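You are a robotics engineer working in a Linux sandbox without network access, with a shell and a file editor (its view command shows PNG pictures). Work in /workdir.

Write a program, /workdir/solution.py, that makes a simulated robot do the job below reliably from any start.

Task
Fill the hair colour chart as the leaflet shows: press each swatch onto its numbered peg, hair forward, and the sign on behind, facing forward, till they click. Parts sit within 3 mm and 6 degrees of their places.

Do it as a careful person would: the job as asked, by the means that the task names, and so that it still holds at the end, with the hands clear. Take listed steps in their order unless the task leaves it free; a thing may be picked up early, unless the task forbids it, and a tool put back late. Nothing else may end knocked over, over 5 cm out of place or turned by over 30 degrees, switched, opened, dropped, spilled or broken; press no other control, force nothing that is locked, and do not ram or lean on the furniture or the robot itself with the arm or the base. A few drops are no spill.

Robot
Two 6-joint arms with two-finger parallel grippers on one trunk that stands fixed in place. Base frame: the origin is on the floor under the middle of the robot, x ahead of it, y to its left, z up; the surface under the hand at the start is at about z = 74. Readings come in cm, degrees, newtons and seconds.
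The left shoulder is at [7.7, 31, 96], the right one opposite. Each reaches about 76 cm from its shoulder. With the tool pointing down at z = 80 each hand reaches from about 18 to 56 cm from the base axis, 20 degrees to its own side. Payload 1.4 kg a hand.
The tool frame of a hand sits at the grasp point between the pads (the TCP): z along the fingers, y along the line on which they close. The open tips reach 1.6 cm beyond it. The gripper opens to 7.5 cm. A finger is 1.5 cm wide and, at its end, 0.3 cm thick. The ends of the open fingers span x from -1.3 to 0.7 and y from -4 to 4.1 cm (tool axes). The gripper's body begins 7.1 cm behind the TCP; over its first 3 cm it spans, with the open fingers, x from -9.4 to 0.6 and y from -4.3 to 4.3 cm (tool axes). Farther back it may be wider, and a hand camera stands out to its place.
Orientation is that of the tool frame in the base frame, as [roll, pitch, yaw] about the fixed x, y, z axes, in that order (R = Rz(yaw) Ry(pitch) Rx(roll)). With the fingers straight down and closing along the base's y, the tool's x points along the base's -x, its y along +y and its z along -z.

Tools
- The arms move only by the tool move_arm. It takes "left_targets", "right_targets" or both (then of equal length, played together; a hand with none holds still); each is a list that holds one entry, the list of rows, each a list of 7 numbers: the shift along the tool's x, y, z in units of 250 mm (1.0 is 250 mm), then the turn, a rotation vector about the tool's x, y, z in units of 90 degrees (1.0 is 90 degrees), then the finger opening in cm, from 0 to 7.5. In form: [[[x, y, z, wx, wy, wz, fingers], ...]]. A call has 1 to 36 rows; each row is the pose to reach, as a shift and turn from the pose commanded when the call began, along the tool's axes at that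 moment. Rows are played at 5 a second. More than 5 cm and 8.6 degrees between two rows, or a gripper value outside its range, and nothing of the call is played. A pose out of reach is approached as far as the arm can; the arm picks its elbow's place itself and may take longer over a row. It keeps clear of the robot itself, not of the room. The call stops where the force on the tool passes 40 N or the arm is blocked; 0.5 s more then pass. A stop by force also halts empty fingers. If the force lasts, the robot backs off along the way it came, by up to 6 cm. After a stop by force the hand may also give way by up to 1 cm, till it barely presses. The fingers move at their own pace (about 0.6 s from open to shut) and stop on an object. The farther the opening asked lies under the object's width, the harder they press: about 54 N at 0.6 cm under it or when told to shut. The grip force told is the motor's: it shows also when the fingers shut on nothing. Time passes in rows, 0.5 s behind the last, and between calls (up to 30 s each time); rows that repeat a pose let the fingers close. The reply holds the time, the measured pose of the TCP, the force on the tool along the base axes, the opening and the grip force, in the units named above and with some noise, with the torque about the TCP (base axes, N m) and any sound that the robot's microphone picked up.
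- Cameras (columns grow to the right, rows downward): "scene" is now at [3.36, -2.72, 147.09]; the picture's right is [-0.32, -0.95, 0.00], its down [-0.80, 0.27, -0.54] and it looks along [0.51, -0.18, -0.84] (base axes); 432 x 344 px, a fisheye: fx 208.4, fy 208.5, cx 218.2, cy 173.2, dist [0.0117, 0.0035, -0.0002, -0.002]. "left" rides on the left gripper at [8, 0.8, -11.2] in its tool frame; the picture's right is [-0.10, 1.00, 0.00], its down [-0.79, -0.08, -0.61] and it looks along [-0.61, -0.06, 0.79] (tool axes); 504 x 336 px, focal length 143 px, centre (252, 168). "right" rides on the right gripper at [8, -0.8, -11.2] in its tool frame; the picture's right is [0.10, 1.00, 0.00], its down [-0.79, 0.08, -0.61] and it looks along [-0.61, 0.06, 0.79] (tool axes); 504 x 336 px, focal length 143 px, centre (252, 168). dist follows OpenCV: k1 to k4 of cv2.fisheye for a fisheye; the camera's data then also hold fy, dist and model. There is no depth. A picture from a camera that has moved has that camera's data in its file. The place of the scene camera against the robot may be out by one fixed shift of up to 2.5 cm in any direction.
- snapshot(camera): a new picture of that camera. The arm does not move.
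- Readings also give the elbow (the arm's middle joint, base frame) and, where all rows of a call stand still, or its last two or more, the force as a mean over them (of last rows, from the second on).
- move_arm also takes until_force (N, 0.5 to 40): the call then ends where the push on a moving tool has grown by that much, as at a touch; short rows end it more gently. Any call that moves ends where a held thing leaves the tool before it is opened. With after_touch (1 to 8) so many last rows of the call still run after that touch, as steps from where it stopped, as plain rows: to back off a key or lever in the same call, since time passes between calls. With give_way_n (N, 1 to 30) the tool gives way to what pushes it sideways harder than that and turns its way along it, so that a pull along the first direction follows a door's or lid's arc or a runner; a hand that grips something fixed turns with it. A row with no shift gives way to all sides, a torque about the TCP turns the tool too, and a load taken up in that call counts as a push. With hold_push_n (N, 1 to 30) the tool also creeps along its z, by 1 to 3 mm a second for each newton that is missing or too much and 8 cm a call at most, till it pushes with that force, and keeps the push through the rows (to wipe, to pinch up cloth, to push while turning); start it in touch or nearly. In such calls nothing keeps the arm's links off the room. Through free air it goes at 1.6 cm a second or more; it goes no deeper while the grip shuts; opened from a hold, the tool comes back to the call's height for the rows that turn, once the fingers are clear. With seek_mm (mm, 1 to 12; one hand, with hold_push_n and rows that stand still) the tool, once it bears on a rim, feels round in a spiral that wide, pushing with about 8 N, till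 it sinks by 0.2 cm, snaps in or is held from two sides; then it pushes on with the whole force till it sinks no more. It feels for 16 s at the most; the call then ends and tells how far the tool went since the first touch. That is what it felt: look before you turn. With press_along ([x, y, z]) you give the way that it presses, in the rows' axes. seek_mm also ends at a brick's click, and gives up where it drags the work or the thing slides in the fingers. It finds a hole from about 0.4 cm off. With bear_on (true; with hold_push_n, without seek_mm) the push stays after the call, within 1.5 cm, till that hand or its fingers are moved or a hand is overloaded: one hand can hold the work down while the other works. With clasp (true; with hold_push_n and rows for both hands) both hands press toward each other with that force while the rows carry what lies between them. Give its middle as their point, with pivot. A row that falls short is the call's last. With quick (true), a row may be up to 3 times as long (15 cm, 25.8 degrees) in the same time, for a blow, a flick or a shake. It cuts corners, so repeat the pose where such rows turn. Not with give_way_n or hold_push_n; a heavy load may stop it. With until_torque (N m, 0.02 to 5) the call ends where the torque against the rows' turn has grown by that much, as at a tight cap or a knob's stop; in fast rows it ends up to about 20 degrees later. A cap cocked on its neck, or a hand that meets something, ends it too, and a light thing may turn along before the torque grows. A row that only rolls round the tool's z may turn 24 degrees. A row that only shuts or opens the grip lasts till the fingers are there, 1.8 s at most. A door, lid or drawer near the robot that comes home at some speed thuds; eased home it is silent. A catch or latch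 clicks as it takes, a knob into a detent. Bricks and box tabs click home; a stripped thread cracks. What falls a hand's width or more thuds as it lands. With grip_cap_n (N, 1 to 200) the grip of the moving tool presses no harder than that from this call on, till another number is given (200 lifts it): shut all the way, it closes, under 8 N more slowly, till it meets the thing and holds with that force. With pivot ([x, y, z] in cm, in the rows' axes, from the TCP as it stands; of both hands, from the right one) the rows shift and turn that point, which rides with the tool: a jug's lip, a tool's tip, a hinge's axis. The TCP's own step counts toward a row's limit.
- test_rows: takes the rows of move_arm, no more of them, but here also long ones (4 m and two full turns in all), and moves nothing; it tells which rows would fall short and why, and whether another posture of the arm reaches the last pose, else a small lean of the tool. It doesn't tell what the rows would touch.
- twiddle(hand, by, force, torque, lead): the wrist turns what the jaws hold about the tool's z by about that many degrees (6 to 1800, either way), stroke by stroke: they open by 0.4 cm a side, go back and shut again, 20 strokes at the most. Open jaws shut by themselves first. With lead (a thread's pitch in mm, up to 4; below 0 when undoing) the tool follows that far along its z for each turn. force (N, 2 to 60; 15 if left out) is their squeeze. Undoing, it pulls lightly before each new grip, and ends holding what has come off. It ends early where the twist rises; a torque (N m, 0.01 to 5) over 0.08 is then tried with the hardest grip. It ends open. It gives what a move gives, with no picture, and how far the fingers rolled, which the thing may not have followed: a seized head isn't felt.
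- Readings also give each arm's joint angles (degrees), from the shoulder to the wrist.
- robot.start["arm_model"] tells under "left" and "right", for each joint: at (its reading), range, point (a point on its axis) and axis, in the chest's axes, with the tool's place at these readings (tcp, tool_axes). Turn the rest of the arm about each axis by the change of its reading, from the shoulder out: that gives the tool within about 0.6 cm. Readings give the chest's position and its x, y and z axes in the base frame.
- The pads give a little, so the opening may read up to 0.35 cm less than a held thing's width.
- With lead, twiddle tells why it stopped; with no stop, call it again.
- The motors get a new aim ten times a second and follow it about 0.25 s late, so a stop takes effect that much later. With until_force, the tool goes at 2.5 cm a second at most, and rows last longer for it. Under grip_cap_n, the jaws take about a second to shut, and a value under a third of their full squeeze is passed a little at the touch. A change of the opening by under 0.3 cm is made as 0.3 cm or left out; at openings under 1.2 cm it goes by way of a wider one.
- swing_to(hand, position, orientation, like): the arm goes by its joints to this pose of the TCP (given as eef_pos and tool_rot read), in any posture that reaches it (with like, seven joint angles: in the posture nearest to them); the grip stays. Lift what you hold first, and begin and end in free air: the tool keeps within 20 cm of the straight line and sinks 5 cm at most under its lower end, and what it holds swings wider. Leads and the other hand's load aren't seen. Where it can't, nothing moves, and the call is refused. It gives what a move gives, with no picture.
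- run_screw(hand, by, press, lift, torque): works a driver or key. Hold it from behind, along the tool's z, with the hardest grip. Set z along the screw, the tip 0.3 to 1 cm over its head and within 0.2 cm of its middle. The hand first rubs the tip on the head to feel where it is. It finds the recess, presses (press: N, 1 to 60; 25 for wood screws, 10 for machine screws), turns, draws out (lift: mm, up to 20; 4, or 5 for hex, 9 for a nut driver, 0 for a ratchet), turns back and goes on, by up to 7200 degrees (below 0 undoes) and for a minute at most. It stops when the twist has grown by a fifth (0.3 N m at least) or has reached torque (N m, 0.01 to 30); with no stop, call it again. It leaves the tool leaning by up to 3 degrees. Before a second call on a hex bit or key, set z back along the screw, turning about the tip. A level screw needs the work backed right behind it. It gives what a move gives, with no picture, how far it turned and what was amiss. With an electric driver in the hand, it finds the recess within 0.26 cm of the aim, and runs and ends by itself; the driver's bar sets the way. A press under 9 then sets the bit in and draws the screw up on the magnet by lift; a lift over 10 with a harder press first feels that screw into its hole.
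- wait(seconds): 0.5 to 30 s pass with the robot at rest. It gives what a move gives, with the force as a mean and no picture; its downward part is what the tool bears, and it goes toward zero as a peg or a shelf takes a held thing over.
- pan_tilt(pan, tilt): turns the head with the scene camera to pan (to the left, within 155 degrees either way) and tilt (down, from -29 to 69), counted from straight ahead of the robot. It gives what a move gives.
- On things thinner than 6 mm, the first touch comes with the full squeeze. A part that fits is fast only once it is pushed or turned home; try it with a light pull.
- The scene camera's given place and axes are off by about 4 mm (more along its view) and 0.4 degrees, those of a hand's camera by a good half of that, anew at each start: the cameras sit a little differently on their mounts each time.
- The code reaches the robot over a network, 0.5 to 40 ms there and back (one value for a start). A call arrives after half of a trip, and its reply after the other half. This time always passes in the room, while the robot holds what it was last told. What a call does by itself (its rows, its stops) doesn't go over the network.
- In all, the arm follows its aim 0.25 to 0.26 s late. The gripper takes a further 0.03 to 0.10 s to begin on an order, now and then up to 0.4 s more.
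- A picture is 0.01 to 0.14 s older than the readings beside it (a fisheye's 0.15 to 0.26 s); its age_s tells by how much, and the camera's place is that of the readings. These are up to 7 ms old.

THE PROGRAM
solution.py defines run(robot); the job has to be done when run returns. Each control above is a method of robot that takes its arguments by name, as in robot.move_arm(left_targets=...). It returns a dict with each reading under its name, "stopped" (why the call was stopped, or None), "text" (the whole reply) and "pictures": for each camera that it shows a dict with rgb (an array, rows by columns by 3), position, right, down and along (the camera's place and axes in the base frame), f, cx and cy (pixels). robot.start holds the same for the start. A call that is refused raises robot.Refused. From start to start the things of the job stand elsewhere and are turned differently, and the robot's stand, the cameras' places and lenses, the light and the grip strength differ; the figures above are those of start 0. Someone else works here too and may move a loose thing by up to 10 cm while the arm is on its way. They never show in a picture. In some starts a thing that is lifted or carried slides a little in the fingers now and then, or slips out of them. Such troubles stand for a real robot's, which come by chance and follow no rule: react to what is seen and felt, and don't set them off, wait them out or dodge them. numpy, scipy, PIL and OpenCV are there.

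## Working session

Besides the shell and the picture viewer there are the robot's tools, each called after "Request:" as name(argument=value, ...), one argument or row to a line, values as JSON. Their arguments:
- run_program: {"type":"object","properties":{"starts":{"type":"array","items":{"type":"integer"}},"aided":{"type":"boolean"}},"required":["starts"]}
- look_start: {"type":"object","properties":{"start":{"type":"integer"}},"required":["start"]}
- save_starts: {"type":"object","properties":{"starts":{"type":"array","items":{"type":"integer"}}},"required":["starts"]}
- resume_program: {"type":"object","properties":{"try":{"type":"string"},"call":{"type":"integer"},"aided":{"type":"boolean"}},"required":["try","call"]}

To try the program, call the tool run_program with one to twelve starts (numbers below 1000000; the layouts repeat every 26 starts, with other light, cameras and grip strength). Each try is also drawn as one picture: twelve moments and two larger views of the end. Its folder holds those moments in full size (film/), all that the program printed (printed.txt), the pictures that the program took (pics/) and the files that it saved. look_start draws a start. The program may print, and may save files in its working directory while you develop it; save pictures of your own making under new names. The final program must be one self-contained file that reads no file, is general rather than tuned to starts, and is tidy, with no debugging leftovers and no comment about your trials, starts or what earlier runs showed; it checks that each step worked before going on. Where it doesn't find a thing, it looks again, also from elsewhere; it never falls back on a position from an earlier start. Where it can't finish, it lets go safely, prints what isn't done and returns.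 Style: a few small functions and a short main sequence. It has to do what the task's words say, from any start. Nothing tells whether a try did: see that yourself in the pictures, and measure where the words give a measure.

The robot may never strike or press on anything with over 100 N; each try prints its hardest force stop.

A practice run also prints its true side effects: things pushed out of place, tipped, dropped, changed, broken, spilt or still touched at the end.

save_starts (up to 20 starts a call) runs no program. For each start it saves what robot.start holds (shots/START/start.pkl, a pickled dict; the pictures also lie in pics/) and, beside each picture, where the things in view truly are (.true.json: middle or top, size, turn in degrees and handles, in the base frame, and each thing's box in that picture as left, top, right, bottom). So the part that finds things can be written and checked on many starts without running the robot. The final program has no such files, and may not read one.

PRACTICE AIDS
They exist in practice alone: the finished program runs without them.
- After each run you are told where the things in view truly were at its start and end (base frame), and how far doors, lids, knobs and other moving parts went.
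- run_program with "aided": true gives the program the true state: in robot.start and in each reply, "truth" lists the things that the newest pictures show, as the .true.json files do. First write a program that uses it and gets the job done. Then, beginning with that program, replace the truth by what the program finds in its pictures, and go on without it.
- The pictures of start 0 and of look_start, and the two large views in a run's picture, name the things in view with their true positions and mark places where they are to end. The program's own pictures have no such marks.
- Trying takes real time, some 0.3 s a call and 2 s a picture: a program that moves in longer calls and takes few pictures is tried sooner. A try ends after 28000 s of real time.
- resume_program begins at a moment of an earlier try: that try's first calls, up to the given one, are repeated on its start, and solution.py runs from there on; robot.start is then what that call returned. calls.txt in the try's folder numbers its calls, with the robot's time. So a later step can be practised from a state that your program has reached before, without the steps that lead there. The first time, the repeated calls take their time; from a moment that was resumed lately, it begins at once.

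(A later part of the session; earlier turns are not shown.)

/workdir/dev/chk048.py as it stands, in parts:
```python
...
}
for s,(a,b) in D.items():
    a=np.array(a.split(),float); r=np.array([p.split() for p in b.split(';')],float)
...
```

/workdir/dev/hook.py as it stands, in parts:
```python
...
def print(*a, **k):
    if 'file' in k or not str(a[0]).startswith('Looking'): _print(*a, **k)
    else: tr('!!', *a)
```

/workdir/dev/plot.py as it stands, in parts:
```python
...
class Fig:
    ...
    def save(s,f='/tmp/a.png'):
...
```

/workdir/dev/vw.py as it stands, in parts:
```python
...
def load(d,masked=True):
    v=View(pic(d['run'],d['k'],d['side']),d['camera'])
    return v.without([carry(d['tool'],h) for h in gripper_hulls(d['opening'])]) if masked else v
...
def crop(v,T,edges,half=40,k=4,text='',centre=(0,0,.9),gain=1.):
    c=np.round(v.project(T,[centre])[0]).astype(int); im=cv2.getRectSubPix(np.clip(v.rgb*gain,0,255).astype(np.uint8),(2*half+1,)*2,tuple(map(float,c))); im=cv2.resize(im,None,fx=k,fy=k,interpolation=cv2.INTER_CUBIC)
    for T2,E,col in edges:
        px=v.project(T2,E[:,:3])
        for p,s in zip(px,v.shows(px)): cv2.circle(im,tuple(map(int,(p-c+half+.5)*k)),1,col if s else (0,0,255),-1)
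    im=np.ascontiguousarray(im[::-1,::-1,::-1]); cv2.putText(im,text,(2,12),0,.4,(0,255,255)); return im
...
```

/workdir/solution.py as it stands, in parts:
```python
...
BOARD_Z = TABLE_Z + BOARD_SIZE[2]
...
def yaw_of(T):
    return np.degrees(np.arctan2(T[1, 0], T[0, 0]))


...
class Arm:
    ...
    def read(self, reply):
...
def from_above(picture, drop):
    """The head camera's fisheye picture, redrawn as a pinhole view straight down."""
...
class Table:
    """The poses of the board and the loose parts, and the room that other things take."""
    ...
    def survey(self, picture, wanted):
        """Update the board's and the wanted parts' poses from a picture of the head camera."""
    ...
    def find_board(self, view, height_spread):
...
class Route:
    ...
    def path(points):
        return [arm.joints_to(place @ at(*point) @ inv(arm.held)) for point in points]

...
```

Request:
run_program(
  starts=[136,137,138,139,140,141,142,143,144,145,146,147],
  aided=false,
)

```text
start 136: the program ran to its end; ended at 884 s after 585 calls; force stops 0; side effects: none; picture: runs/054_start136/film.png
truly, at the start (base frame, cm): colour chart board middle [48.6, 0.4, 75.1], turned -91.0 degrees; rose pink hair swatch middle [37.3, 20.5, 74.9], turned -82.0 degrees; copper hair swatch middle [39.6, 26.8, 74.9], turned -79.0 degrees; teal hair swatch middle [44.2, 36.3, 74.9], turned -110.0 degrees; platinum hair swatch middle [55.9, 20.1, 74.9], turned -98.0 degrees; cherry red hair swatch middle [53.5, 26.5, 74.9], turned -66.0 degrees; black hair swatch middle [57.4, 34.6, 74.9], turned 42.0 degrees; moss green hair swatch middle [41.7, -21.0, 74.9], turned -96.0 degrees; golden hair swatch middle [43.0, -27.3, 74.9], turned -115.0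 degrees; violet hair swatch middle [35.5, -36.4, 74.9], turned -59.0 degrees; chestnut hair swatch middle [59.1, -21.3, 74.9], turned -120.0 degrees; ink blue hair swatch middle [54.7, -28.7, 74.9], turned -92.0 degrees; slate grey hair swatch middle [65.3, -35.5, 74.9], turned -84.0 degrees; hair colour sign middle [73.2, -19.7, 77.4], turned -61.0 degrees
truly, at the end (base frame, cm): colour chart board middle [44.6, 1.5, 75.1], turned -90.0 degrees; rose pink hair swatch middle [38.2, 8.9, 76.3], turned -90.0 degrees; copper hair swatch middle [47.6, 3.9, 76.3], turned -89.0 degrees; teal hair swatch middle [38.2, -5.8, 76.3], turned -90.0 degrees; platinum hair swatch middle [47.6, -5.8, 76.3], turned -90.0 degrees; cherry red hair swatch middle [38.2, 13.7, 76.3], turned -89.0 degrees; black hair swatch middle [47.6, 13.7, 76.3], turned -89.0 degrees; moss green hair swatch middle [38.2, -10.7, 76.3], turned -91.0 degrees; golden hair swatch middle [47.6, -0.9, 76.3], turned -90.0 degrees; violet hair swatch middle [38.2, 3.9, 76.3], turned -90.0 degrees; chestnut hair swatch middle [47.6, 8.9, 76.3], turned -91.0 degrees; ink blue hair swatch middle [38.2, -0.9, 76.3], turned -90.0 degrees; slate grey hair swatch middle [47.6, -10.7, 76.3], turned -90.0 degrees; hair colour sign middle [54.5, 1.6, 78.8], turned -90.0 degrees
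The chart is complete.

start 137: the program ran to its end; ended at 1243 s after 784 calls; force stops 0; side effects: none; picture: runs/054_start137/film.png
truly, at the start (base frame, cm): colour chart board middle [44.9, -0.1, 75.1], turned 94.0 degrees; rose pink hair swatch middle [45.6, 22.5, 74.9], turned -79.0 degrees; copper hair swatch middle [40.7, 28.0, 74.9], turned -96.0 degrees; teal hair swatch middle [43.7, 33.6, 74.9], turned -80.0 degrees; platinum hair swatch middle [60.4, 21.0, 74.9], turned -106.0 degrees; cherry red hair swatch middle [61.0, 28.0, 74.9], turned -94.0 degrees; black hair swatch middle [62.0, 39.0, 74.9], turned -102.0 degrees; moss green hair swatch middle [47.4, -20.9, 74.9], turned -65.0 degrees; golden hair swatch middle [39.7, -28.1, 74.9], turned -101.0 degrees; violet hair swatch middle [36.7, -36.6, 74.9], turned -86.0 degrees; chestnut hair swatch middle [58.4, -22.2, 74.9], turned -102.0 degrees; ink blue hair swatch middle [59.1, -28.4, 74.9], turned -98.0 degrees; slate grey hair swatch middle [48.5, -37.1, 74.9], turned -127.0 degrees; hair colour sign middle [72.2, -18.0, 74.8], turned 60.0 degrees
truly, at the end (base frame, cm): colour chart board middle [51.1, -1.2, 75.1], turned 97.0 degrees; rose pink hair swatch middle [58.4, -7.7, 76.3], turned 96.0 degrees; copper hair swatch middle [48.5, -4.0, 76.3], turned 96.0 degrees; teal hair swatch middle [56.5, 6.9, 76.3], turned 96.0 degrees; platinum hair swatch middle [47.2, 5.8, 76.3], turned 98.0 degrees; cherry red hair swatch middle [59.0, -12.5, 76.3], turned 96.0 degrees; black hair swatch middle [49.7, -13.8, 76.3], turned 96.0 degrees; moss green hair swatch middle [55.9, 11.9, 76.3], turned 98.0 degrees; golden hair swatch middle [47.8, 0.9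, 76.3], turned 98.0 degrees; violet hair swatch middle [57.8, -2.8, 76.3], turned 96.0 degrees; chestnut hair swatch middle [49.1, -8.8, 76.3], turned 99.0 degrees; ink blue hair swatch middle [57.2, 2.2, 76.3], turned 99.0 degrees; slate grey hair swatch middle [46.6, 10.7, 76.3], turned 98.0 degrees; hair colour sign middle [41.3, -2.4, 78.8], turned 97.0 degrees
Looking again: the left arm's views of the board do not agree
The chart is complete.

start 138: the program ran to its end; ended at 991 s after 691 calls; force stops 0; side effects: none; picture: runs/054_start138/film.png
truly, at the start (base frame, cm): colour chart board middle [52.5, -5.3, 75.1], turned -90.0 degrees; rose pink hair swatch middle [33.6, 10.0, 74.9], turned -82.0 degrees; copper hair swatch middle [39.1, 22.5, 74.9], turned -112.0 degrees; teal hair swatch middle [45.6, 35.1, 74.9], turned -174.0 degrees; platinum hair swatch middle [59.8, 16.3, 74.9], turned -102.0 degrees; cherry red hair swatch middle [53.4, 23.7, 74.9], turned -109.0 degrees; black hair swatch middle [55.4, 34.8, 74.9], turned -96.0 degrees; moss green hair swatch middle [42.3, -24.7, 74.9], turned -95.0 degrees; golden hair swatch middle [37.3, -31.4, 74.9], turned -76.0 degrees; violet hair swatch middle [42.5, -40.2, 74.9], turned -50.0 degrees; chestnut hair swatch middle [56.0, -27.4, 74.9], turned -110.0 degrees; ink blue hair swatch middle [54.8, -34.1, 74.9], turned -71.0 degrees; slate grey hair swatch middle [69.8, -36.8, 74.9], turned 110.0 degrees; hair colour sign middle [67.6, -24.1, 77.4], turned -96.0 degrees
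truly, at the end (base frame, cm): colour chart board middle [52.5, -7.9, 75.1], turned -92.0 degrees; rose pink hair swatch middle [46.4, -0.3, 76.3], turned -92.0 degrees; copper hair swatch middle [55.6, -5.5, 76.3], turned -92.0 degrees; teal hair swatch middle [45.9, -15.1, 76.3], turned -91.0 degrees; platinum hair swatch middle [55.3, -15.3, 76.3], turned -93.0 degrees; cherry red hair swatch middle [46.5, 4.5, 76.3], turned -92.0 degrees; black hair swatch middle [55.9, 4.2, 76.3], turned -92.0 degrees; moss green hair swatch middle [45.7, -20.0, 76.3], turned -91.0 degrees; golden hair swatch middle [55.5, -10.5, 76.3], turned -91.0 degrees; violet hair swatch middle [46.2, -5.2, 76.3], turned -92.0 degrees; chestnut hair swatch middle [55.8, -0.7, 76.3], turned -92.0 degrees; ink blue hair swatch middle [46.1, -10.2, 76.3], turned -92.0 degrees; slate grey hair swatch middle [55.1, -20.3, 76.3], turned -91.0 degrees; hair colour sign middle [62.4, -8.2, 78.8], turned -92.0 degrees
The chart is complete.

start 139: the program ran to its end; ended at 909 s after 619 calls; force stops 0; side effects: none; picture: runs/054_start139/film.png
truly, at the start (base frame, cm): colour chart board middle [41.8, -4.8, 75.1], turned -10.0 degrees; rose pink hair swatch middle [43.6, 15.5, 74.9], turned -70.0 degrees; copper hair swatch middle [35.0, 22.9, 74.9], turned -105.0 degrees; teal hair swatch middle [42.0, 29.5, 74.9], turned -80.0 degrees; platinum hair swatch middle [58.2, 15.8, 74.9], turned -136.0 degrees; cherry red hair swatch middle [50.7, 23.6, 74.9], turned -83.0 degrees; black hair swatch middle [61.7, 34.2, 74.9], turned -92.0 degrees; moss green hair swatch middle [47.6, -24.8, 74.9], turned -66.0 degrees; golden hair swatch middle [32.8,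 -29.3, 74.9], turned -91.0 degrees; violet hair swatch middle [36.0, -42.3, 74.9], turned -93.0 degrees; chestnut hair swatch middle [57.6, -26.1, 74.9], turned 128.0 degrees; ink blue hair swatch middle [56.4, -33.8, 74.9], turned -69.0 degrees; slate grey hair swatch middle [51.0, -41.9, 74.9], turned -77.0 degrees; hair colour sign middle [65.7, -32.1, 77.4], turned -82.0 degrees
truly, at the end (base frame, cm): colour chart board middle [41.8, -4.8, 75.1], turned -10.0 degrees; rose pink hair swatch middle [33.4, -9.7, 76.3], turned -11.0 degrees; copper hair swatch middle [40.0, -1.4, 76.3], turned -10.0 degrees; teal hair swatch middle [47.9, -12.4, 76.3], turned -10.0 degrees; platinum hair swatch middle [49.6, -3.2, 76.3], turned -11.0 degrees; cherry red hair swatch middle [28.6, -8.8, 76.3], turned -11.0 degrees; black hair swatch middle [30.4, 0.4, 76.3], turned -9.0 degrees; moss green hair swatch middle [52.7, -13.3, 76.3], turned -10.0 degrees; golden hair swatch middle [44.7, -2.3, 76.3], turned -11.0 degrees; violet hair swatch middle [38.3, -10.6, 76.3], turned -10.0 degrees; chestnut hair swatch middle [35.2, -0.5, 76.3], turned -9.0 degrees; ink blue hair swatch middle [43.1, -11.5, 76.3], turned -11.0 degrees; slate grey hair swatch middle [54.5, -4.1, 76.3], turned -10.0 degrees; hair colour sign middle [43.6, 5.0, 78.8], turned -11.0 degrees
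Looking again: the right arm was stopped: stopped in row 11 (right hand): the held thing left the tool; the commanded pose is now the measured one
The chart is complete.

start 140: the program ran to its end; ended at 936 s after 653 calls; force stops 0; side effects: none; picture: runs/054_start140/film.png
truly, at the start (base frame, cm): colour chart board middle [45.7, 10.9, 75.1], turned -17.0 degrees; rose pink hair swatch middle [42.1, 30.0, 74.9], turned -83.0 degrees; copper hair swatch middle [42.3, 35.7, 74.9], turned -91.0 degrees; teal hair swatch middle [35.9, 43.2, 74.9], turned -54.0 degrees; platinum hair swatch middle [56.8, 31.8, 74.9], turned -106.0 degrees; cherry red hair swatch middle [53.4, 39.6, 74.9], turned -85.0 degrees; black hair swatch middle [59.6, 48.3, 74.9], turned -67.0 degrees; moss green hair swatch middle [37.0, -10.2, 74.9], turned -64.0 degrees; golden hair swatch middle [47.1, -14.0, 74.9], turned 109.0 degrees; violet hair swatch middle [39.9, -23.7, 74.9], turned 11.0 degrees; chestnut hair swatch middle [57.7, -9.2, 74.9], turned -95.0 degrees; ink blue hair swatch middle [54.8, -17.2, 74.9], turned 2.0 degrees; slate grey hair swatch middle [51.8, -28.9, 74.9], turned -75.0 degrees; hair colour sign middle [64.9, -16.7, 77.4], turned -93.0 degrees
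truly, at the end (base frame, cm): colour chart board middle [45.9, 10.4, 75.1], turned -18.0 degrees; rose pink hair swatch middle [37.0, 6.6, 76.3], turned -18.0 degrees; copper hair swatch middle [44.5, 14.0, 76.3], turned -19.0 degrees; teal hair swatch middle [50.9, 2.0, 76.3], turned -18.0 degrees; platinum hair swatch middle [53.8, 10.9, 76.3], turned -19.0 degrees; cherry red hair swatch middle [32.3, 8.1, 76.3], turned -18.0 degrees; black hair swatch middle [35.2, 17.1, 76.3], turned -19.0 degrees; moss green hair swatch middle [55.6, 0.4, 76.3], turned -17.0 degrees; golden hair swatch middle [49.2, 12.5, 76.3], turned -19.0 degrees; violet hair swatch middle [41.7, 5.0, 76.3], turned -17.0 degrees; chestnut hair swatch middle [39.9, 15.5, 76.3], turned -19.0 degrees; ink blue hair swatch middle [46.2, 3.5, 76.3], turned -19.0 degrees; slate grey hair swatch middle [58.5, 9.4, 76.3], turned -18.0 degrees; hair colour sign middle [49.0, 19.8, 78.8], turned -18.0 degrees
The chart is complete.

start 141: the program ran to its end; ended at 1061 s after 700 calls; force stops 0; side effects: none; picture: runs/054_start141/film.png
truly, at the start (base frame, cm): colour chart board middle [42.7, -1.7, 75.1], turned 175.0 degrees; rose pink hair swatch middle [47.5, 14.8, 74.9], turned -98.0 degrees; copper hair swatch middle [33.1, 22.1, 74.9], turned -120.0 degrees; teal hair swatch middle [46.5, 29.6, 74.9], turned -62.0 degrees; platinum hair swatch middle [66.0, 19.4, 74.9], turned -75.0 degrees; cherry red hair swatch middle [64.1, 26.6, 74.9], turned -77.0 degrees; black hair swatch middle [63.7, 35.5, 74.9], turned -17.0 degrees; moss green hair swatch middle [47.8, -20.8, 74.9], turned -88.0 degrees; golden hair swatch middle [46.6, -26.8, 74.9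], turned -84.0 degrees; violet hair swatch middle [44.0, -38.1, 74.9], turned -88.0 degrees; chestnut hair swatch middle [64.5, -19.2, 74.9], turned -61.0 degrees; ink blue hair swatch middle [59.7, -27.2, 74.9], turned -62.0 degrees; slate grey hair swatch middle [56.7, -38.1, 74.9], turned -88.0 degrees; hair colour sign middle [76.4, -24.7, 77.4], turned -69.0 degrees
truly, at the end (base frame, cm): colour chart board middle [40.6, -1.7, 75.1], turned 173.0 degrees; rose pink hair swatch middle [48.7, 3.8, 76.3], turned 173.0 degrees; copper hair swatch middle [42.7, -5.0, 76.3], turned 172.0 degrees; teal hair swatch middle [34.1, 5.5, 76.3], turned 173.0 degrees; platinum hair swatch middle [33.0, -3.8, 76.3], turned 173.0 degrees; cherry red hair swatch middle [53.5, 3.2, 76.3], turned 173.0 degrees; black hair swatch middle [52.5, -6.1, 76.3], turned 172.0 degrees; moss green hair swatch middle [29.1, 6.1, 76.3], turned 174.0 degrees; golden hair swatch middle [37.8, -4.4, 76.3], turned 174.0 degrees; violet hair swatch middle [43.8, 4.4, 76.3], turned 173.0 degrees; chestnut hair swatch middle [47.6, -5.5, 76.3], turned 172.0 degrees; ink blue hair swatch middle [38.9, 4.9, 76.3], turned 173.0 degrees; slate grey hair swatch middle [28.1, -3.3, 76.3], turned 174.0 degrees; hair colour sign middle [39.5, -11.5, 78.8], turned 173.0 degrees
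The chart is complete.

start 142: the program ran to its end; ended at 933 s after 624 calls; force stops 0; side effects: none; picture: runs/054_start142/film.png
truly, at the start (base frame, cm): colour chart board middle [43.9, 6.6, 75.1], turned 169.0 degrees; rose pink hair swatch middle [40.4, 27.1, 74.9], turned -97.0 degrees; copper hair swatch middle [43.7, 33.7, 74.9], turned -85.0 degrees; teal hair swatch middle [43.7, 43.3, 74.9], turned -84.0 degrees; platinum hair swatch middle [59.6, 26.7, 74.9], turned -93.0 degrees; cherry red hair swatch middle [63.2, 33.0, 74.9], turned -115.0 degrees; black hair swatch middle [53.8, 39.1, 74.9], turned -71.0 degrees; moss green hair swatch middle [39.3, -11.8, 74.9], turned -78.0 degrees; golden hair swatch middle [42.7, -21.0, 74.9], turned -70.0 degrees; violet hair swatch middle [41.5, -28.3, 74.9], turned -62.0 degrees; chestnut hair swatch middle [57.3, -14.7, 74.9], turned -86.0 degrees; ink blue hair swatch middle [54.9, -22.8, 74.9], turned -36.0 degrees; slate grey hair swatch middle [52.3, -32.4, 74.9], turned -88.0 degrees; hair colour sign middle [67.6, -17.9, 77.4], turned -83.0 degrees
truly, at the end (base frame, cm): colour chart board middle [41.4, 6.5, 75.1], turned 168.0 degrees; rose pink hair swatch middle [50.0, 11.2, 76.3], turned 168.0 degrees; copper hair swatch middle [43.1, 3.0, 76.3], turned 169.0 degrees; teal hair swatch middle [35.6, 14.3, 76.3], turned 167.0 degrees; platinum hair swatch middle [33.6, 5.1, 76.3], turned 168.0 degrees; cherry red hair swatch middle [54.7, 10.2, 76.3], turned 169.0 degrees; black hair swatch middle [52.8, 1.0, 76.3], turned 168.0 degrees; moss green hair swatch middle [30.8, 15.3, 76.3], turned 167.0 degrees; golden hair swatch middle [38.4, 4.1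, 76.3], turned 169.0 degrees; violet hair swatch middle [45.2, 12.2, 76.3], turned 167.0 degrees; chestnut hair swatch middle [47.9, 2.0, 76.3], turned 169.0 degrees; ink blue hair swatch middle [40.3, 13.3, 76.3], turned 168.0 degrees; slate grey hair swatch middle [28.7, 6.1, 76.3], turned 169.0 degrees; hair colour sign middle [39.4, -3.2, 78.8], turned 168.0 degrees
The chart is complete.

start 143: the program ran to its end; ended at 853 s after 591 calls; force stops 0; side effects: none; picture: runs/054_start143/film.png
truly, at the start (base frame, cm): colour chart board middle [43.7, -1.8, 75.1], turned -91.0 degrees; rose pink hair swatch middle [43.6, 22.5, 74.9], turned -105.0 degrees; copper hair swatch middle [39.3, 28.3, 74.9], turned -95.0 degrees; teal hair swatch middle [45.9, 37.7, 74.9], turned -60.0 degrees; platinum hair swatch middle [57.9, 19.8, 74.9], turned -86.0 degrees; cherry red hair swatch middle [54.6, 25.0, 74.9], turned -79.0 degrees; black hair swatch middle [63.8, 38.7, 74.9], turned -118.0 degrees; moss green hair swatch middle [47.5, -21.9, 74.9], turned 82.0 degrees; golden hair swatch middle [37.1, -23.8, 74.9], turned -127.0 degrees; violet hair swatch middle [42.4, -39.5, 74.9], turned -85.0 degrees; chestnut hair swatch middle [61.7, -16.3, 74.9], turned -82.0 degrees; ink blue hair swatch middle [58.1, -28.8, 74.9], turned -98.0 degrees; slate grey hair swatch middle [53.5, -36.9, 74.9], turned -104.0 degrees; hair colour sign middle [72.0, -22.2, 77.4], turned -91.0 degrees
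truly, at the end (base frame, cm): colour chart board middle [43.7, -1.8, 75.1], turned -91.0 degrees; rose pink hair swatch middle [37.4, 5.6, 76.3], turned -91.0 degrees; copper hair swatch middle [46.7, 0.5, 76.3], turned -91.0 degrees; teal hair swatch middle [37.1, -9.1, 76.3], turned -92.0 degrees; platinum hair swatch middle [46.5, -9.3, 76.3], turned -91.0 degrees; cherry red hair swatch middle [37.5, 10.5, 76.3], turned -90.0 degrees; black hair swatch middle [46.9, 10.3, 76.3], turned -91.0 degrees; moss green hair swatch middle [37.0, -14.0, 76.3], turned -90.0 degrees; golden hair swatch middle [46.6, -4.3, 76.3], turned -92.0 degrees; violet hair swatch middle [37.3, 0.7, 76.3], turned -91.0 degrees; chestnut hair swatch middle [46.8, 5.5, 76.3], turned -92.0 degrees; ink blue hair swatch middle [37.2, -4.2, 76.3], turned -90.0 degrees; slate grey hair swatch middle [46.4, -14.2, 76.3], turned -91.0 degrees; hair colour sign middle [53.6, -2.0, 78.8], turned -91.0 degrees
Looking again: the left arm was stopped: stopped in row 1 (left hand): the held thing left the tool; the commanded pose is now the measured one
Looking again: the golden has been moved
The chart is complete.

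start 144: the program ran to its end; ended at 921 s after 618 calls; force stops 0; side effects: none; picture: runs/054_start144/film.png
truly, at the start (base frame, cm): colour chart board middle [50.7, -1.8, 75.1], turned -92.0 degrees; rose pink hair swatch middle [37.9, 20.4, 74.9], turned -89.0 degrees; copper hair swatch middle [38.9, 27.3, 74.9], turned -90.0 degrees; teal hair swatch middle [39.5, 33.3, 74.9], turned -100.0 degrees; platinum hair swatch middle [61.8, 19.0, 74.9], turned -103.0 degrees; cherry red hair swatch middle [48.9, 20.3, 74.9], turned -75.0 degrees; black hair swatch middle [50.0, 27.7, 74.9], turned -90.0 degrees; moss green hair swatch middle [37.7, -21.9, 74.9], turned -90.0 degrees; golden hair swatch middle [44.9, -27.2, 74.9], turned -105.0 degrees; violet hair swatch middle [45.7, -39.8, 74.9], turned -106.0 degrees; chestnut hair swatch middle [58.6, -22.1, 74.9], turned -66.0 degrees; ink blue hair swatch middle [57.2, -28.6, 74.9], turned -79.0 degrees; slate grey hair swatch middle [55.6, -38.0, 74.9], turned -62.0 degrees; hair colour sign middle [65.7, -26.9, 77.4], turned -91.0 degrees
truly, at the end (base frame, cm): colour chart board middle [50.7, -4.5, 75.1], turned -92.0 degrees; rose pink hair swatch middle [44.5, 3.1, 76.3], turned -92.0 degrees; copper hair swatch middle [53.7, -2.2, 76.3], turned -92.0 degrees; teal hair swatch middle [44.0, -11.6, 76.3], turned -93.0 degrees; platinum hair swatch middle [53.3, -12.0, 76.3], turned -92.0 degrees; cherry red hair swatch middle [44.7, 8.0, 76.3], turned -92.0 degrees; black hair swatch middle [54.1, 7.6, 76.3], turned -92.0 degrees; moss green hair swatch middle [43.8, -16.5, 76.3], turned -91.0 degrees; golden hair swatch middle [53.5, -7.0, 76.3], turned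 -93.0 degrees; violet hair swatch middle [44.3, -1.8, 76.3], turned -92.0 degrees; chestnut hair swatch middle [53.9, 2.7, 76.3], turned -91.0 degrees; ink blue hair swatch middle [44.1, -6.7, 76.3], turned -92.0 degrees; slate grey hair swatch middle [53.1, -16.9, 76.3], turned -92.0 degrees; hair colour sign middle [60.6, -4.9, 78.8], turned -92.0 degrees
Looking again: the rose pink has been moved
The chart is complete.

start 145: the program ran to its end; ended at 1007 s after 673 calls; force stops 0; side effects: none; picture: runs/054_start145/film.png
truly, at the start (base frame, cm): colour chart board middle [53.5, 4.0, 75.1], turned -88.0 degrees; rose pink hair swatch middle [44.3, 25.9, 74.9], turned -81.0 degrees; copper hair swatch middle [45.5, 31.0, 74.9], turned 91.0 degrees; teal hair swatch middle [39.7, 41.2, 74.9], turned -90.0 degrees; platinum hair swatch middle [54.7, 25.0, 74.9], turned -52.0 degrees; cherry red hair swatch middle [56.5, 32.9, 74.9], turned -100.0 degrees; black hair swatch middle [54.2, 44.2, 74.9], turned -75.0 degrees; moss green hair swatch middle [46.7, -16.5, 74.9], turned -82.0 degrees; golden hair swatch middle [36.2, -20.9, 74.9], turned -117.0 degrees; violet hair swatch middle [35.5, -31.8, 74.9], turned -76.0 degrees; chestnut hair swatch middle [60.9, -17.7, 74.9], turned -90.0 degrees; ink blue hair swatch middle [45.8, -23.3, 74.9], turned -66.0 degrees; slate grey hair swatch middle [60.6, -25.4, 74.9], turned -153.0 degrees; hair colour sign middle [74.0, -20.7, 77.4], turned -70.0 degrees
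truly, at the end (base frame, cm): colour chart board middle [53.4, 6.7, 75.1], turned -87.0 degrees; rose pink hair swatch middle [46.6, 13.6, 76.3], turned -86.0 degrees; copper hair swatch middle [56.3, 9.3, 76.3], turned -86.0 degrees; teal hair swatch middle [47.5, -1.1, 76.3], turned -86.0 degrees; platinum hair swatch middle [56.9, -0.5, 76.3], turned -85.0 degrees; cherry red hair swatch middle [46.3, 18.5, 76.3], turned -87.0 degrees; black hair swatch middle [55.7, 19.1, 76.3], turned -87.0 degrees; moss green hair swatch middle [47.8, -5.9, 76.3], turned -86.0 degrees; golden hair swatch middle [56.6, 4.5, 76.3], turned -87.0 degrees; violet hair swatch middle [46.9, 8.7, 76.3], turned -86.0 degrees; chestnut hair swatch middle [56.0, 14.1, 76.3], turned -85.0 degrees; ink blue hair swatch middle [47.2, 3.9, 76.3], turned -86.0 degrees; slate grey hair swatch middle [57.1, -5.4, 76.3], turned -86.0 degrees; hair colour sign middle [63.3, 7.3, 78.8], turned -87.0 degrees
The chart is complete.

start 146: the program ran to its end; ended at 932 s after 598 calls; force stops 0; side effects: none; picture: runs/054_start146/film.png
truly, at the start (base frame, cm): colour chart board middle [37.8, -5.4, 75.1], turned -178.0 degrees; rose pink hair swatch middle [39.0, 14.8, 74.9], turned -84.0 degrees; copper hair swatch middle [35.3, 23.3, 74.9], turned -66.0 degrees; teal hair swatch middle [35.4, 34.9, 74.9], turned -93.0 degrees; platinum hair swatch middle [49.8, 17.2, 74.9], turned -132.0 degrees; cherry red hair swatch middle [50.0, 25.3, 74.9], turned -61.0 degrees; black hair swatch middle [59.8, 38.4, 74.9], turned 55.0 degrees; moss green hair swatch middle [44.7, -21.6, 74.9], turned -86.0 degrees; golden hair swatch middle [45.1, -27.4, 74.9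], turned -79.0 degrees; violet hair swatch middle [46.1, -36.8, 74.9], turned -60.0 degrees; chestnut hair swatch middle [63.0, -18.5, 74.9], turned -115.0 degrees; ink blue hair swatch middle [57.1, -29.6, 74.9], turned -82.0 degrees; slate grey hair swatch middle [57.8, -35.7, 74.9], turned -83.0 degrees; hair colour sign middle [71.8, -21.8, 77.4], turned -84.0 degrees
truly, at the end (base frame, cm): colour chart board middle [37.8, -5.4, 75.1], turned -178.0 degrees; rose pink hair swatch middle [44.9, 1.2, 76.3], turned -177.0 degrees; copper hair swatch middle [40.2, -8.3, 76.3], turned -176.0 degrees; teal hair swatch middle [30.2, 0.8, 76.3], turned -177.0 degrees; platinum hair swatch middle [30.5, -8.6, 76.3], turned -178.0 degrees; cherry red hair swatch middle [49.8, 1.4, 76.3], turned -177.0 degrees; black hair swatch middle [50.1, -8.0, 76.3], turned -178.0 degrees; moss green hair swatch middle [25.3, 0.6, 76.3], turned -178.0 degrees; golden hair swatch middle [35.4, -8.5, 76.3], turned -178.0 degrees; violet hair swatch middle [40.0, 1.1, 76.3], turned -178.0 degrees; chestnut hair swatch middle [45.2, -8.2, 76.3], turned -178.0 degrees; ink blue hair swatch middle [35.1, 0.9, 76.3], turned -178.0 degrees; slate grey hair swatch middle [25.6, -8.8, 76.3], turned -177.0 degrees; hair colour sign middle [38.1, -15.3, 78.8], turned -178.0 degrees
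The chart is complete.

start 147: the program ran to its end; ended at 867 s after 573 calls; force stops 0; side effects: none; picture: runs/054_start147/film.png
truly, at the start (base frame, cm): colour chart board middle [43.5, 2.4, 75.1], turned -10.0 degrees; rose pink hair swatch middle [42.0, 20.7, 74.9], turned -79.0 degrees; copper hair swatch middle [37.1, 27.0, 74.9], turned -90.0 degrees; teal hair swatch middle [43.1, 36.9, 74.9], turned -48.0 degrees; platinum hair swatch middle [53.5, 21.8, 74.9], turned 108.0 degrees; cherry red hair swatch middle [48.8, 28.9, 74.9], turned -94.0 degrees; black hair swatch middle [53.0, 38.5, 74.9], turned 123.0 degrees; moss green hair swatch middle [42.5, -18.6, 74.9], turned -102.0 degrees; golden hair swatch middle [40.9, -28.8, 74.9], turned -101.0 degrees; violet hair swatch middle [50.3, -40.1, 74.9], turned -85.0 degrees; chestnut hair swatch middle [57.5, -15.6, 74.9], turned -74.0 degrees; ink blue hair swatch middle [53.6, -28.9, 74.9], turned 104.0 degrees; slate grey hair swatch middle [53.4, -34.7, 74.9], turned -91.0 degrees; hair colour sign middle [68.3, -27.4, 77.4], turned -111.0 degrees
truly, at the end (base frame, cm): colour chart board middle [40.2, 2.3, 75.1], turned -10.0 degrees; rose pink hair swatch middle [31.8, -2.7, 76.3], turned -11.0 degrees; copper hair swatch middle [38.3, 5.6, 76.3], turned -10.0 degrees; teal hair swatch middle [46.3, -5.4, 76.3], turned -10.0 degrees; platinum hair swatch middle [48.0, 3.9, 76.3], turned -10.0 degrees; cherry red hair swatch middle [27.0, -1.9, 76.3], turned -11.0 degrees; black hair swatch middle [28.7, 7.4, 76.3], turned -10.0 degrees; moss green hair swatch middle [51.1, -6.2, 76.3], turned -10.0 degrees; golden hair swatch middle [43.1, 4.8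, 76.3], turned -12.0 degrees; violet hair swatch middle [36.6, -3.6, 76.3], turned -10.0 degrees; chestnut hair swatch middle [33.5, 6.5, 76.3], turned -10.0 degrees; ink blue hair swatch middle [41.5, -4.5, 76.3], turned -9.0 degrees; slate grey hair swatch middle [52.8, 3.0, 76.3], turned -10.0 degrees; hair colour sign middle [41.9, 12.0, 78.8], turned -10.0 degrees
The chart is complete.
```

```bash
cd /workdir/dev
python3 - <<'E'
s=open('chk048.py').read()
D='''D={
136:("48.6 0.4 -91","44.6 1.5 -90;38.2 8.9 -90;47.6 3.9 -89;38.2 -5.8 -90;47.6 -5.8 -90;38.2 13.7 -89;47.6 13.7 -89;38.2 -10.7 -91;47.6 -0.9 -90;38.2 3.9 -90;47.6 8.9 -91;38.2 -0.9 -90;47.6 -10.7 -90;54.5 1.6 -90"),
137:("44.9 -0.1 94","51.1 -1.2 97;58.4 -7.7 96;48.5 -4.0 96;56.5 6.9 96;47.2 5.8 98;59.0 -12.5 96;49.7 -13.8 96;55.9 11.9 98;47.8 0.9 98;57.8 -2.8 96;49.1 -8.8 99;57.2 2.2 99;46.6 10.7 98;41.3 -2.4 97"),
138:("52.5 -5.3 -90","52.5 -7.9 -92;46.4 -0.3 -92;55.6 -5.5 -92;45.9 -15.1 -91;55.3 -15.3 -93;46.5 4.5 -92;55.9 4.2 -92;45.7 -20.0 -91;55.5 -10.5 -91;46.2 -5.2 -92;55.8 -0.7 -92;46.1 -10.2 -92;55.1 -20.3 -91;62.4 -8.2 -92"),
139:("41.8 -4.8 -10","41.8 -4.8 -10;33.4 -9.7 -11;40.0 -1.4 -10;47.9 -12.4 -10;49.6 -3.2 -11;28.6 -8.8 -11;30.4 0.4 -9;52.7 -13.3 -10;44.7 -2.3 -11;38.3 -10.6 -10;35.2 -0.5 -9;43.1 -11.5 -11;54.5 -4.1 -10;43.6 5.0 -11"),
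140:("45.7 10.9 -17","45.9 10.4 -18;37.0 6.6 -18;44.5 14.0 -19;50.9 2.0 -18;53.8 10.9 -19;32.3 8.1 -18;35.2 17.1 -19;55.6 0.4 -17;49.2 12.5 -19;41.7 5.0 -17;39.9 15.5 -19;46.2 3.5 -19;58.5 9.4 -18;49.0 19.8 -18"),
141:("42.7 -1.7 175","40.6 -1.7 173;48.7 3.8 173;42.7 -5.0 172;34.1 5.5 173;33.0 -3.8 173;53.5 3.2 173;52.5 -6.1 172;29.1 6.1 174;37.8 -4.4 174;43.8 4.4 173;47.6 -5.5 172;38.9 4.9 173;28.1 -3.3 174;39.5 -11.5 173"),
142:("43.9 6.6 169","41.4 6.5 168;50.0 11.2 168;43.1 3.0 169;35.6 14.3 167;33.6 5.1 168;54.7 10.2 169;52.8 1.0 168;30.8 15.3 167;38.4 4.1 169;45.2 12.2 167;47.9 2.0 169;40.3 13.3 168;28.7 6.1 169;39.4 -3.2 168"),
143:("43.7 -1.8 -91","43.7 -1.8 -91;37.4 5.6 -91;46.7 0.5 -91;37.1 -9.1 -92;46.5 -9.3 -91;37.5 10.5 -90;46.9 10.3 -91;37.0 -14.0 -90;46.6 -4.3 -92;37.3 0.7 -91;46.8 5.5 -92;37.2 -4.2 -90;46.4 -14.2 -91;53.6 -2.0 -91"),
144:("50.7 -1.8 -92","50.7 -4.5 -92;44.5 3.1 -92;53.7 -2.2 -92;44.0 -11.6 -93;53.3 -12.0 -92;44.7 8.0 -92;54.1 7.6 -92;43.8 -16.5 -91;53.5 -7.0 -93;44.3 -1.8 -92;53.9 2.7 -91;44.1 -6.7 -92;53.1 -16.9 -92;60.6 -4.9 -92"),
145:("53.5 4.0 -88","53.4 6.7 -87;46.6 13.6 -86;56.3 9.3 -86;47.5 -1.1 -86;56.9 -0.5 -85;46.3 18.5 -87;55.7 19.1 -87;47.8 -5.9 -86;56.6 4.5 -87;46.9 8.7 -86;56.0 14.1 -85;47.2 3.9 -86;57.1 -5.4 -86;63.3 7.3 -87"),
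146:("37.8 -5.4 -178","37.8 -5.4 -178;44.9 1.2 -177;40.2 -8.3 -176;30.2 0.8 -177;30.5 -8.6 -178;49.8 1.4 -177;50.1 -8.0 -178;25.3 0.6 -178;35.4 -8.5 -178;40.0 1.1 -178;45.2 -8.2 -178;35.1 0.9 -178;25.6 -8.8 -177;38.1 -15.3 -178"),
147:("43.5 2.4 -10","40.2 2.3 -10;31.8 -2.7 -11;38.3 5.6 -10;46.3 -5.4 -10;48.0 3.9 -10;27.0 -1.9 -11;28.7 7.4 -10;51.1 -6.2 -10;43.1 4.8 -12;36.6 -3.6 -10;33.5 6.5 -10;41.5 -4.5 -9;52.8 3.0 -10;41.9 12.0 -10"),
}
'''
exec(s[:s.index('D={')]+D+s[s.index('for s,(a,b)'):])
E
cd ..; for s in $(seq 136 147); do cmp solution.py runs/054_start$s/solution.py; done; ls runs/054_start137/pics | grep scene.png | tr '\n' ' '; ls runs/054_start137/film
python3 - <<'E'
from PIL import Image, ImageDraw
import glob,os
ims=[]
def cut(f,t):
    im=Image.open(f).convert('RGB'); w,h=im.size
    im=im.crop((int(w*.28),int(h*.25),int(w*.72),int(h*.75))).resize((300,272),Image.LANCZOS); ImageDraw.Draw(im).text((4,258),t,fill=(255,255,0)); return im
for s in range(136,148): ims.append(cut(sorted(glob.glob(f'/workdir/runs/054_start{s}/film/*.png'))[-1],f'{s} end'))
for f in sorted(glob.glob('/workdir/runs/054_start137/film/*.png'))[1:5]: ims.append(cut(f,'137 '+os.path.basename(f)))
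o=Image.new('RGB',(300*4,272*4))
for i,im in enumerate(ims): o.paste(im,(i%4*300,i//4*272))
o.save('/workdir/dev/ends054.png')
E
```

```text
136 worst offset 0.9 mm (sign) worst turn 1.0 board moved 4.1 cm
137 worst offset 1.7 mm (blue) worst turn 2.0 board moved 6.3 cm
138 worst offset 1.0 mm (golden) worst turn 1.0 board moved 2.6 cm
139 worst offset 1.1 mm (slate) worst turn 1.0 board moved 0.0 cm
140 worst offset 1.5 mm (violet) worst turn 1.0 board moved 0.5 cm
141 worst offset 0.8 mm (black) worst turn 1.0 board moved 2.1 cm
142 worst offset 1.0 mm (slate) worst turn 1.0 board moved 2.5 cm
143 worst offset 1.2 mm (slate) worst turn 1.0 board moved 0.0 cm
144 worst offset 1.2 mm (slate) worst turn 1.0 board moved 2.7 cm
145 worst offset 1.3 mm (chestnut) worst turn 2.0 board moved 2.7 cm
146 worst offset 1.5 mm (copper) worst turn 2.0 board moved 0.0 cm
147 worst offset 0.9 mm (teal) worst turn 2.0 board moved 3.3 cm
000_scene.png 008_scene.png 060_scene.png 148_scene.png 177_scene.png 00_0s.png
01_39s.png
02_93s.png
03_142s.png
04_210s.png
05_294s.png
06_417s.png
07_637s.png
08_750s.png
09_879s.png
10_1089s.png
11_1243s.png
```

View /workdir/dev/ends054.png

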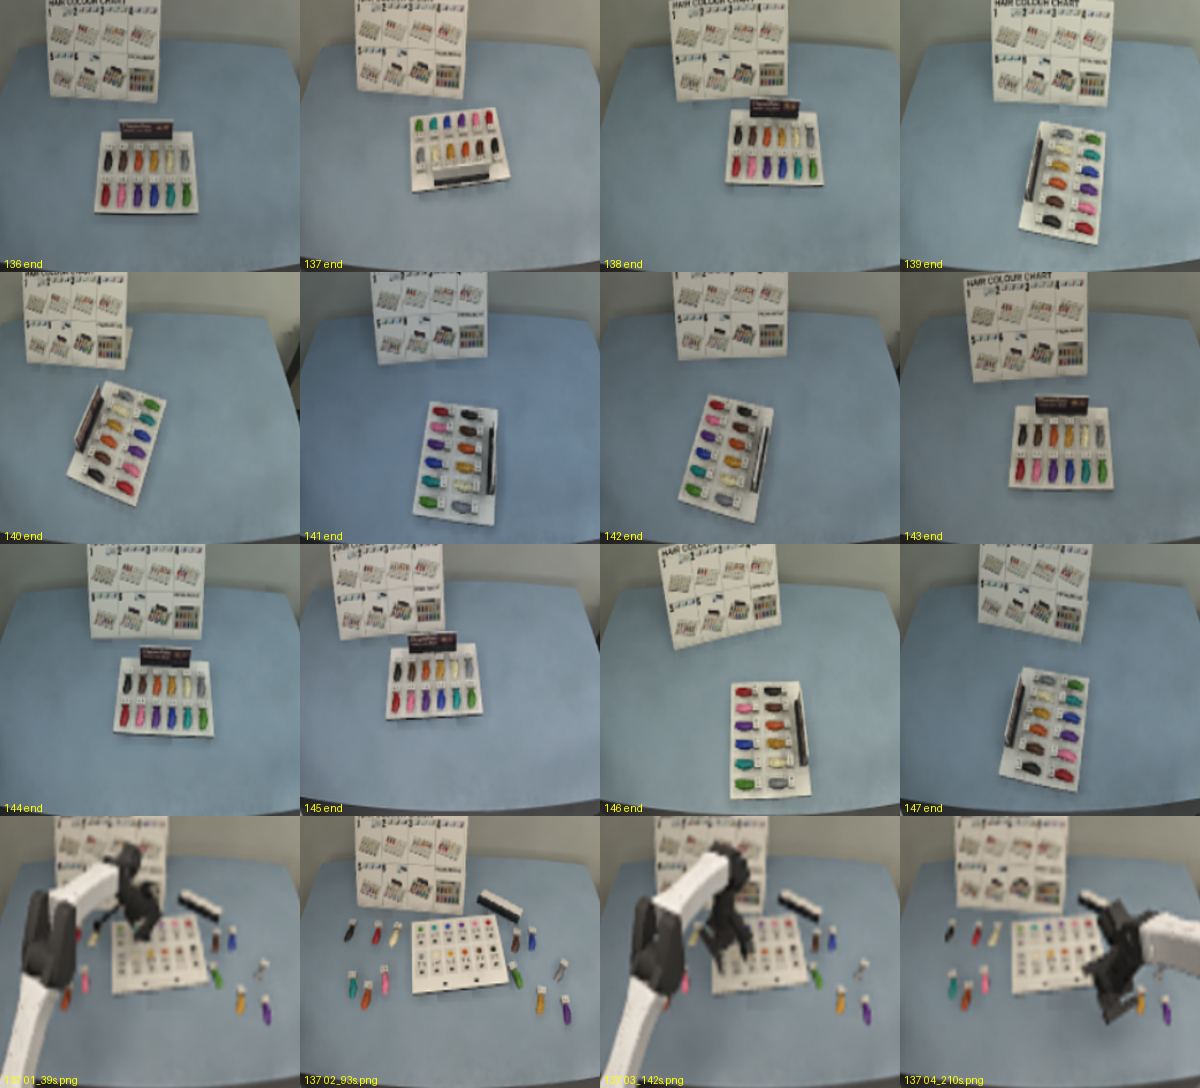

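```bash
cd /workdir; python3 - <<'E'
import json,numpy as np
from PIL import Image
exec(open('solution.py').read())
t=Table()
for n in (8,60,148):
    b=f'runs/054_start137/pics/{n:03d}_scene'; p=json.load(open(b+'.json')); p['rgb']=np.array(Image.open(b+'.png').convert('RGB'))
    t.survey(p,[]) if False else None
    if t.head_drop is None: t.head_drop=t.find_board(from_above(p,0),1.5)[2,3]-BOARD_Z
    B=t.find_board(from_above(p,t.head_drop),0.01); print(n,B[:2,3].round(1),round(yaw_of(B)))
E
cmp solution.py dev/bak7/solution.py && echo same; grep -n -E "^(import|from) " solution.py; grep -n "print(" solution.py
```

```text
8 [45.1 -0.3] 94
60 [55.  -1.5] 96
148 [55.  -1.5] 96
same
6:import contextlib
7:import copy
8:import itertools
9:from collections import namedtuple
11:import cv2
12:import numpy as np
13:from scipy.optimize import least_squares
14:from scipy.spatial.transform import Rotation
1540:            print(f"Looking again: {setback}")
1632:    print(f"Not done: {', '.join(undone)}" if undone else "The chart is complete.")
```

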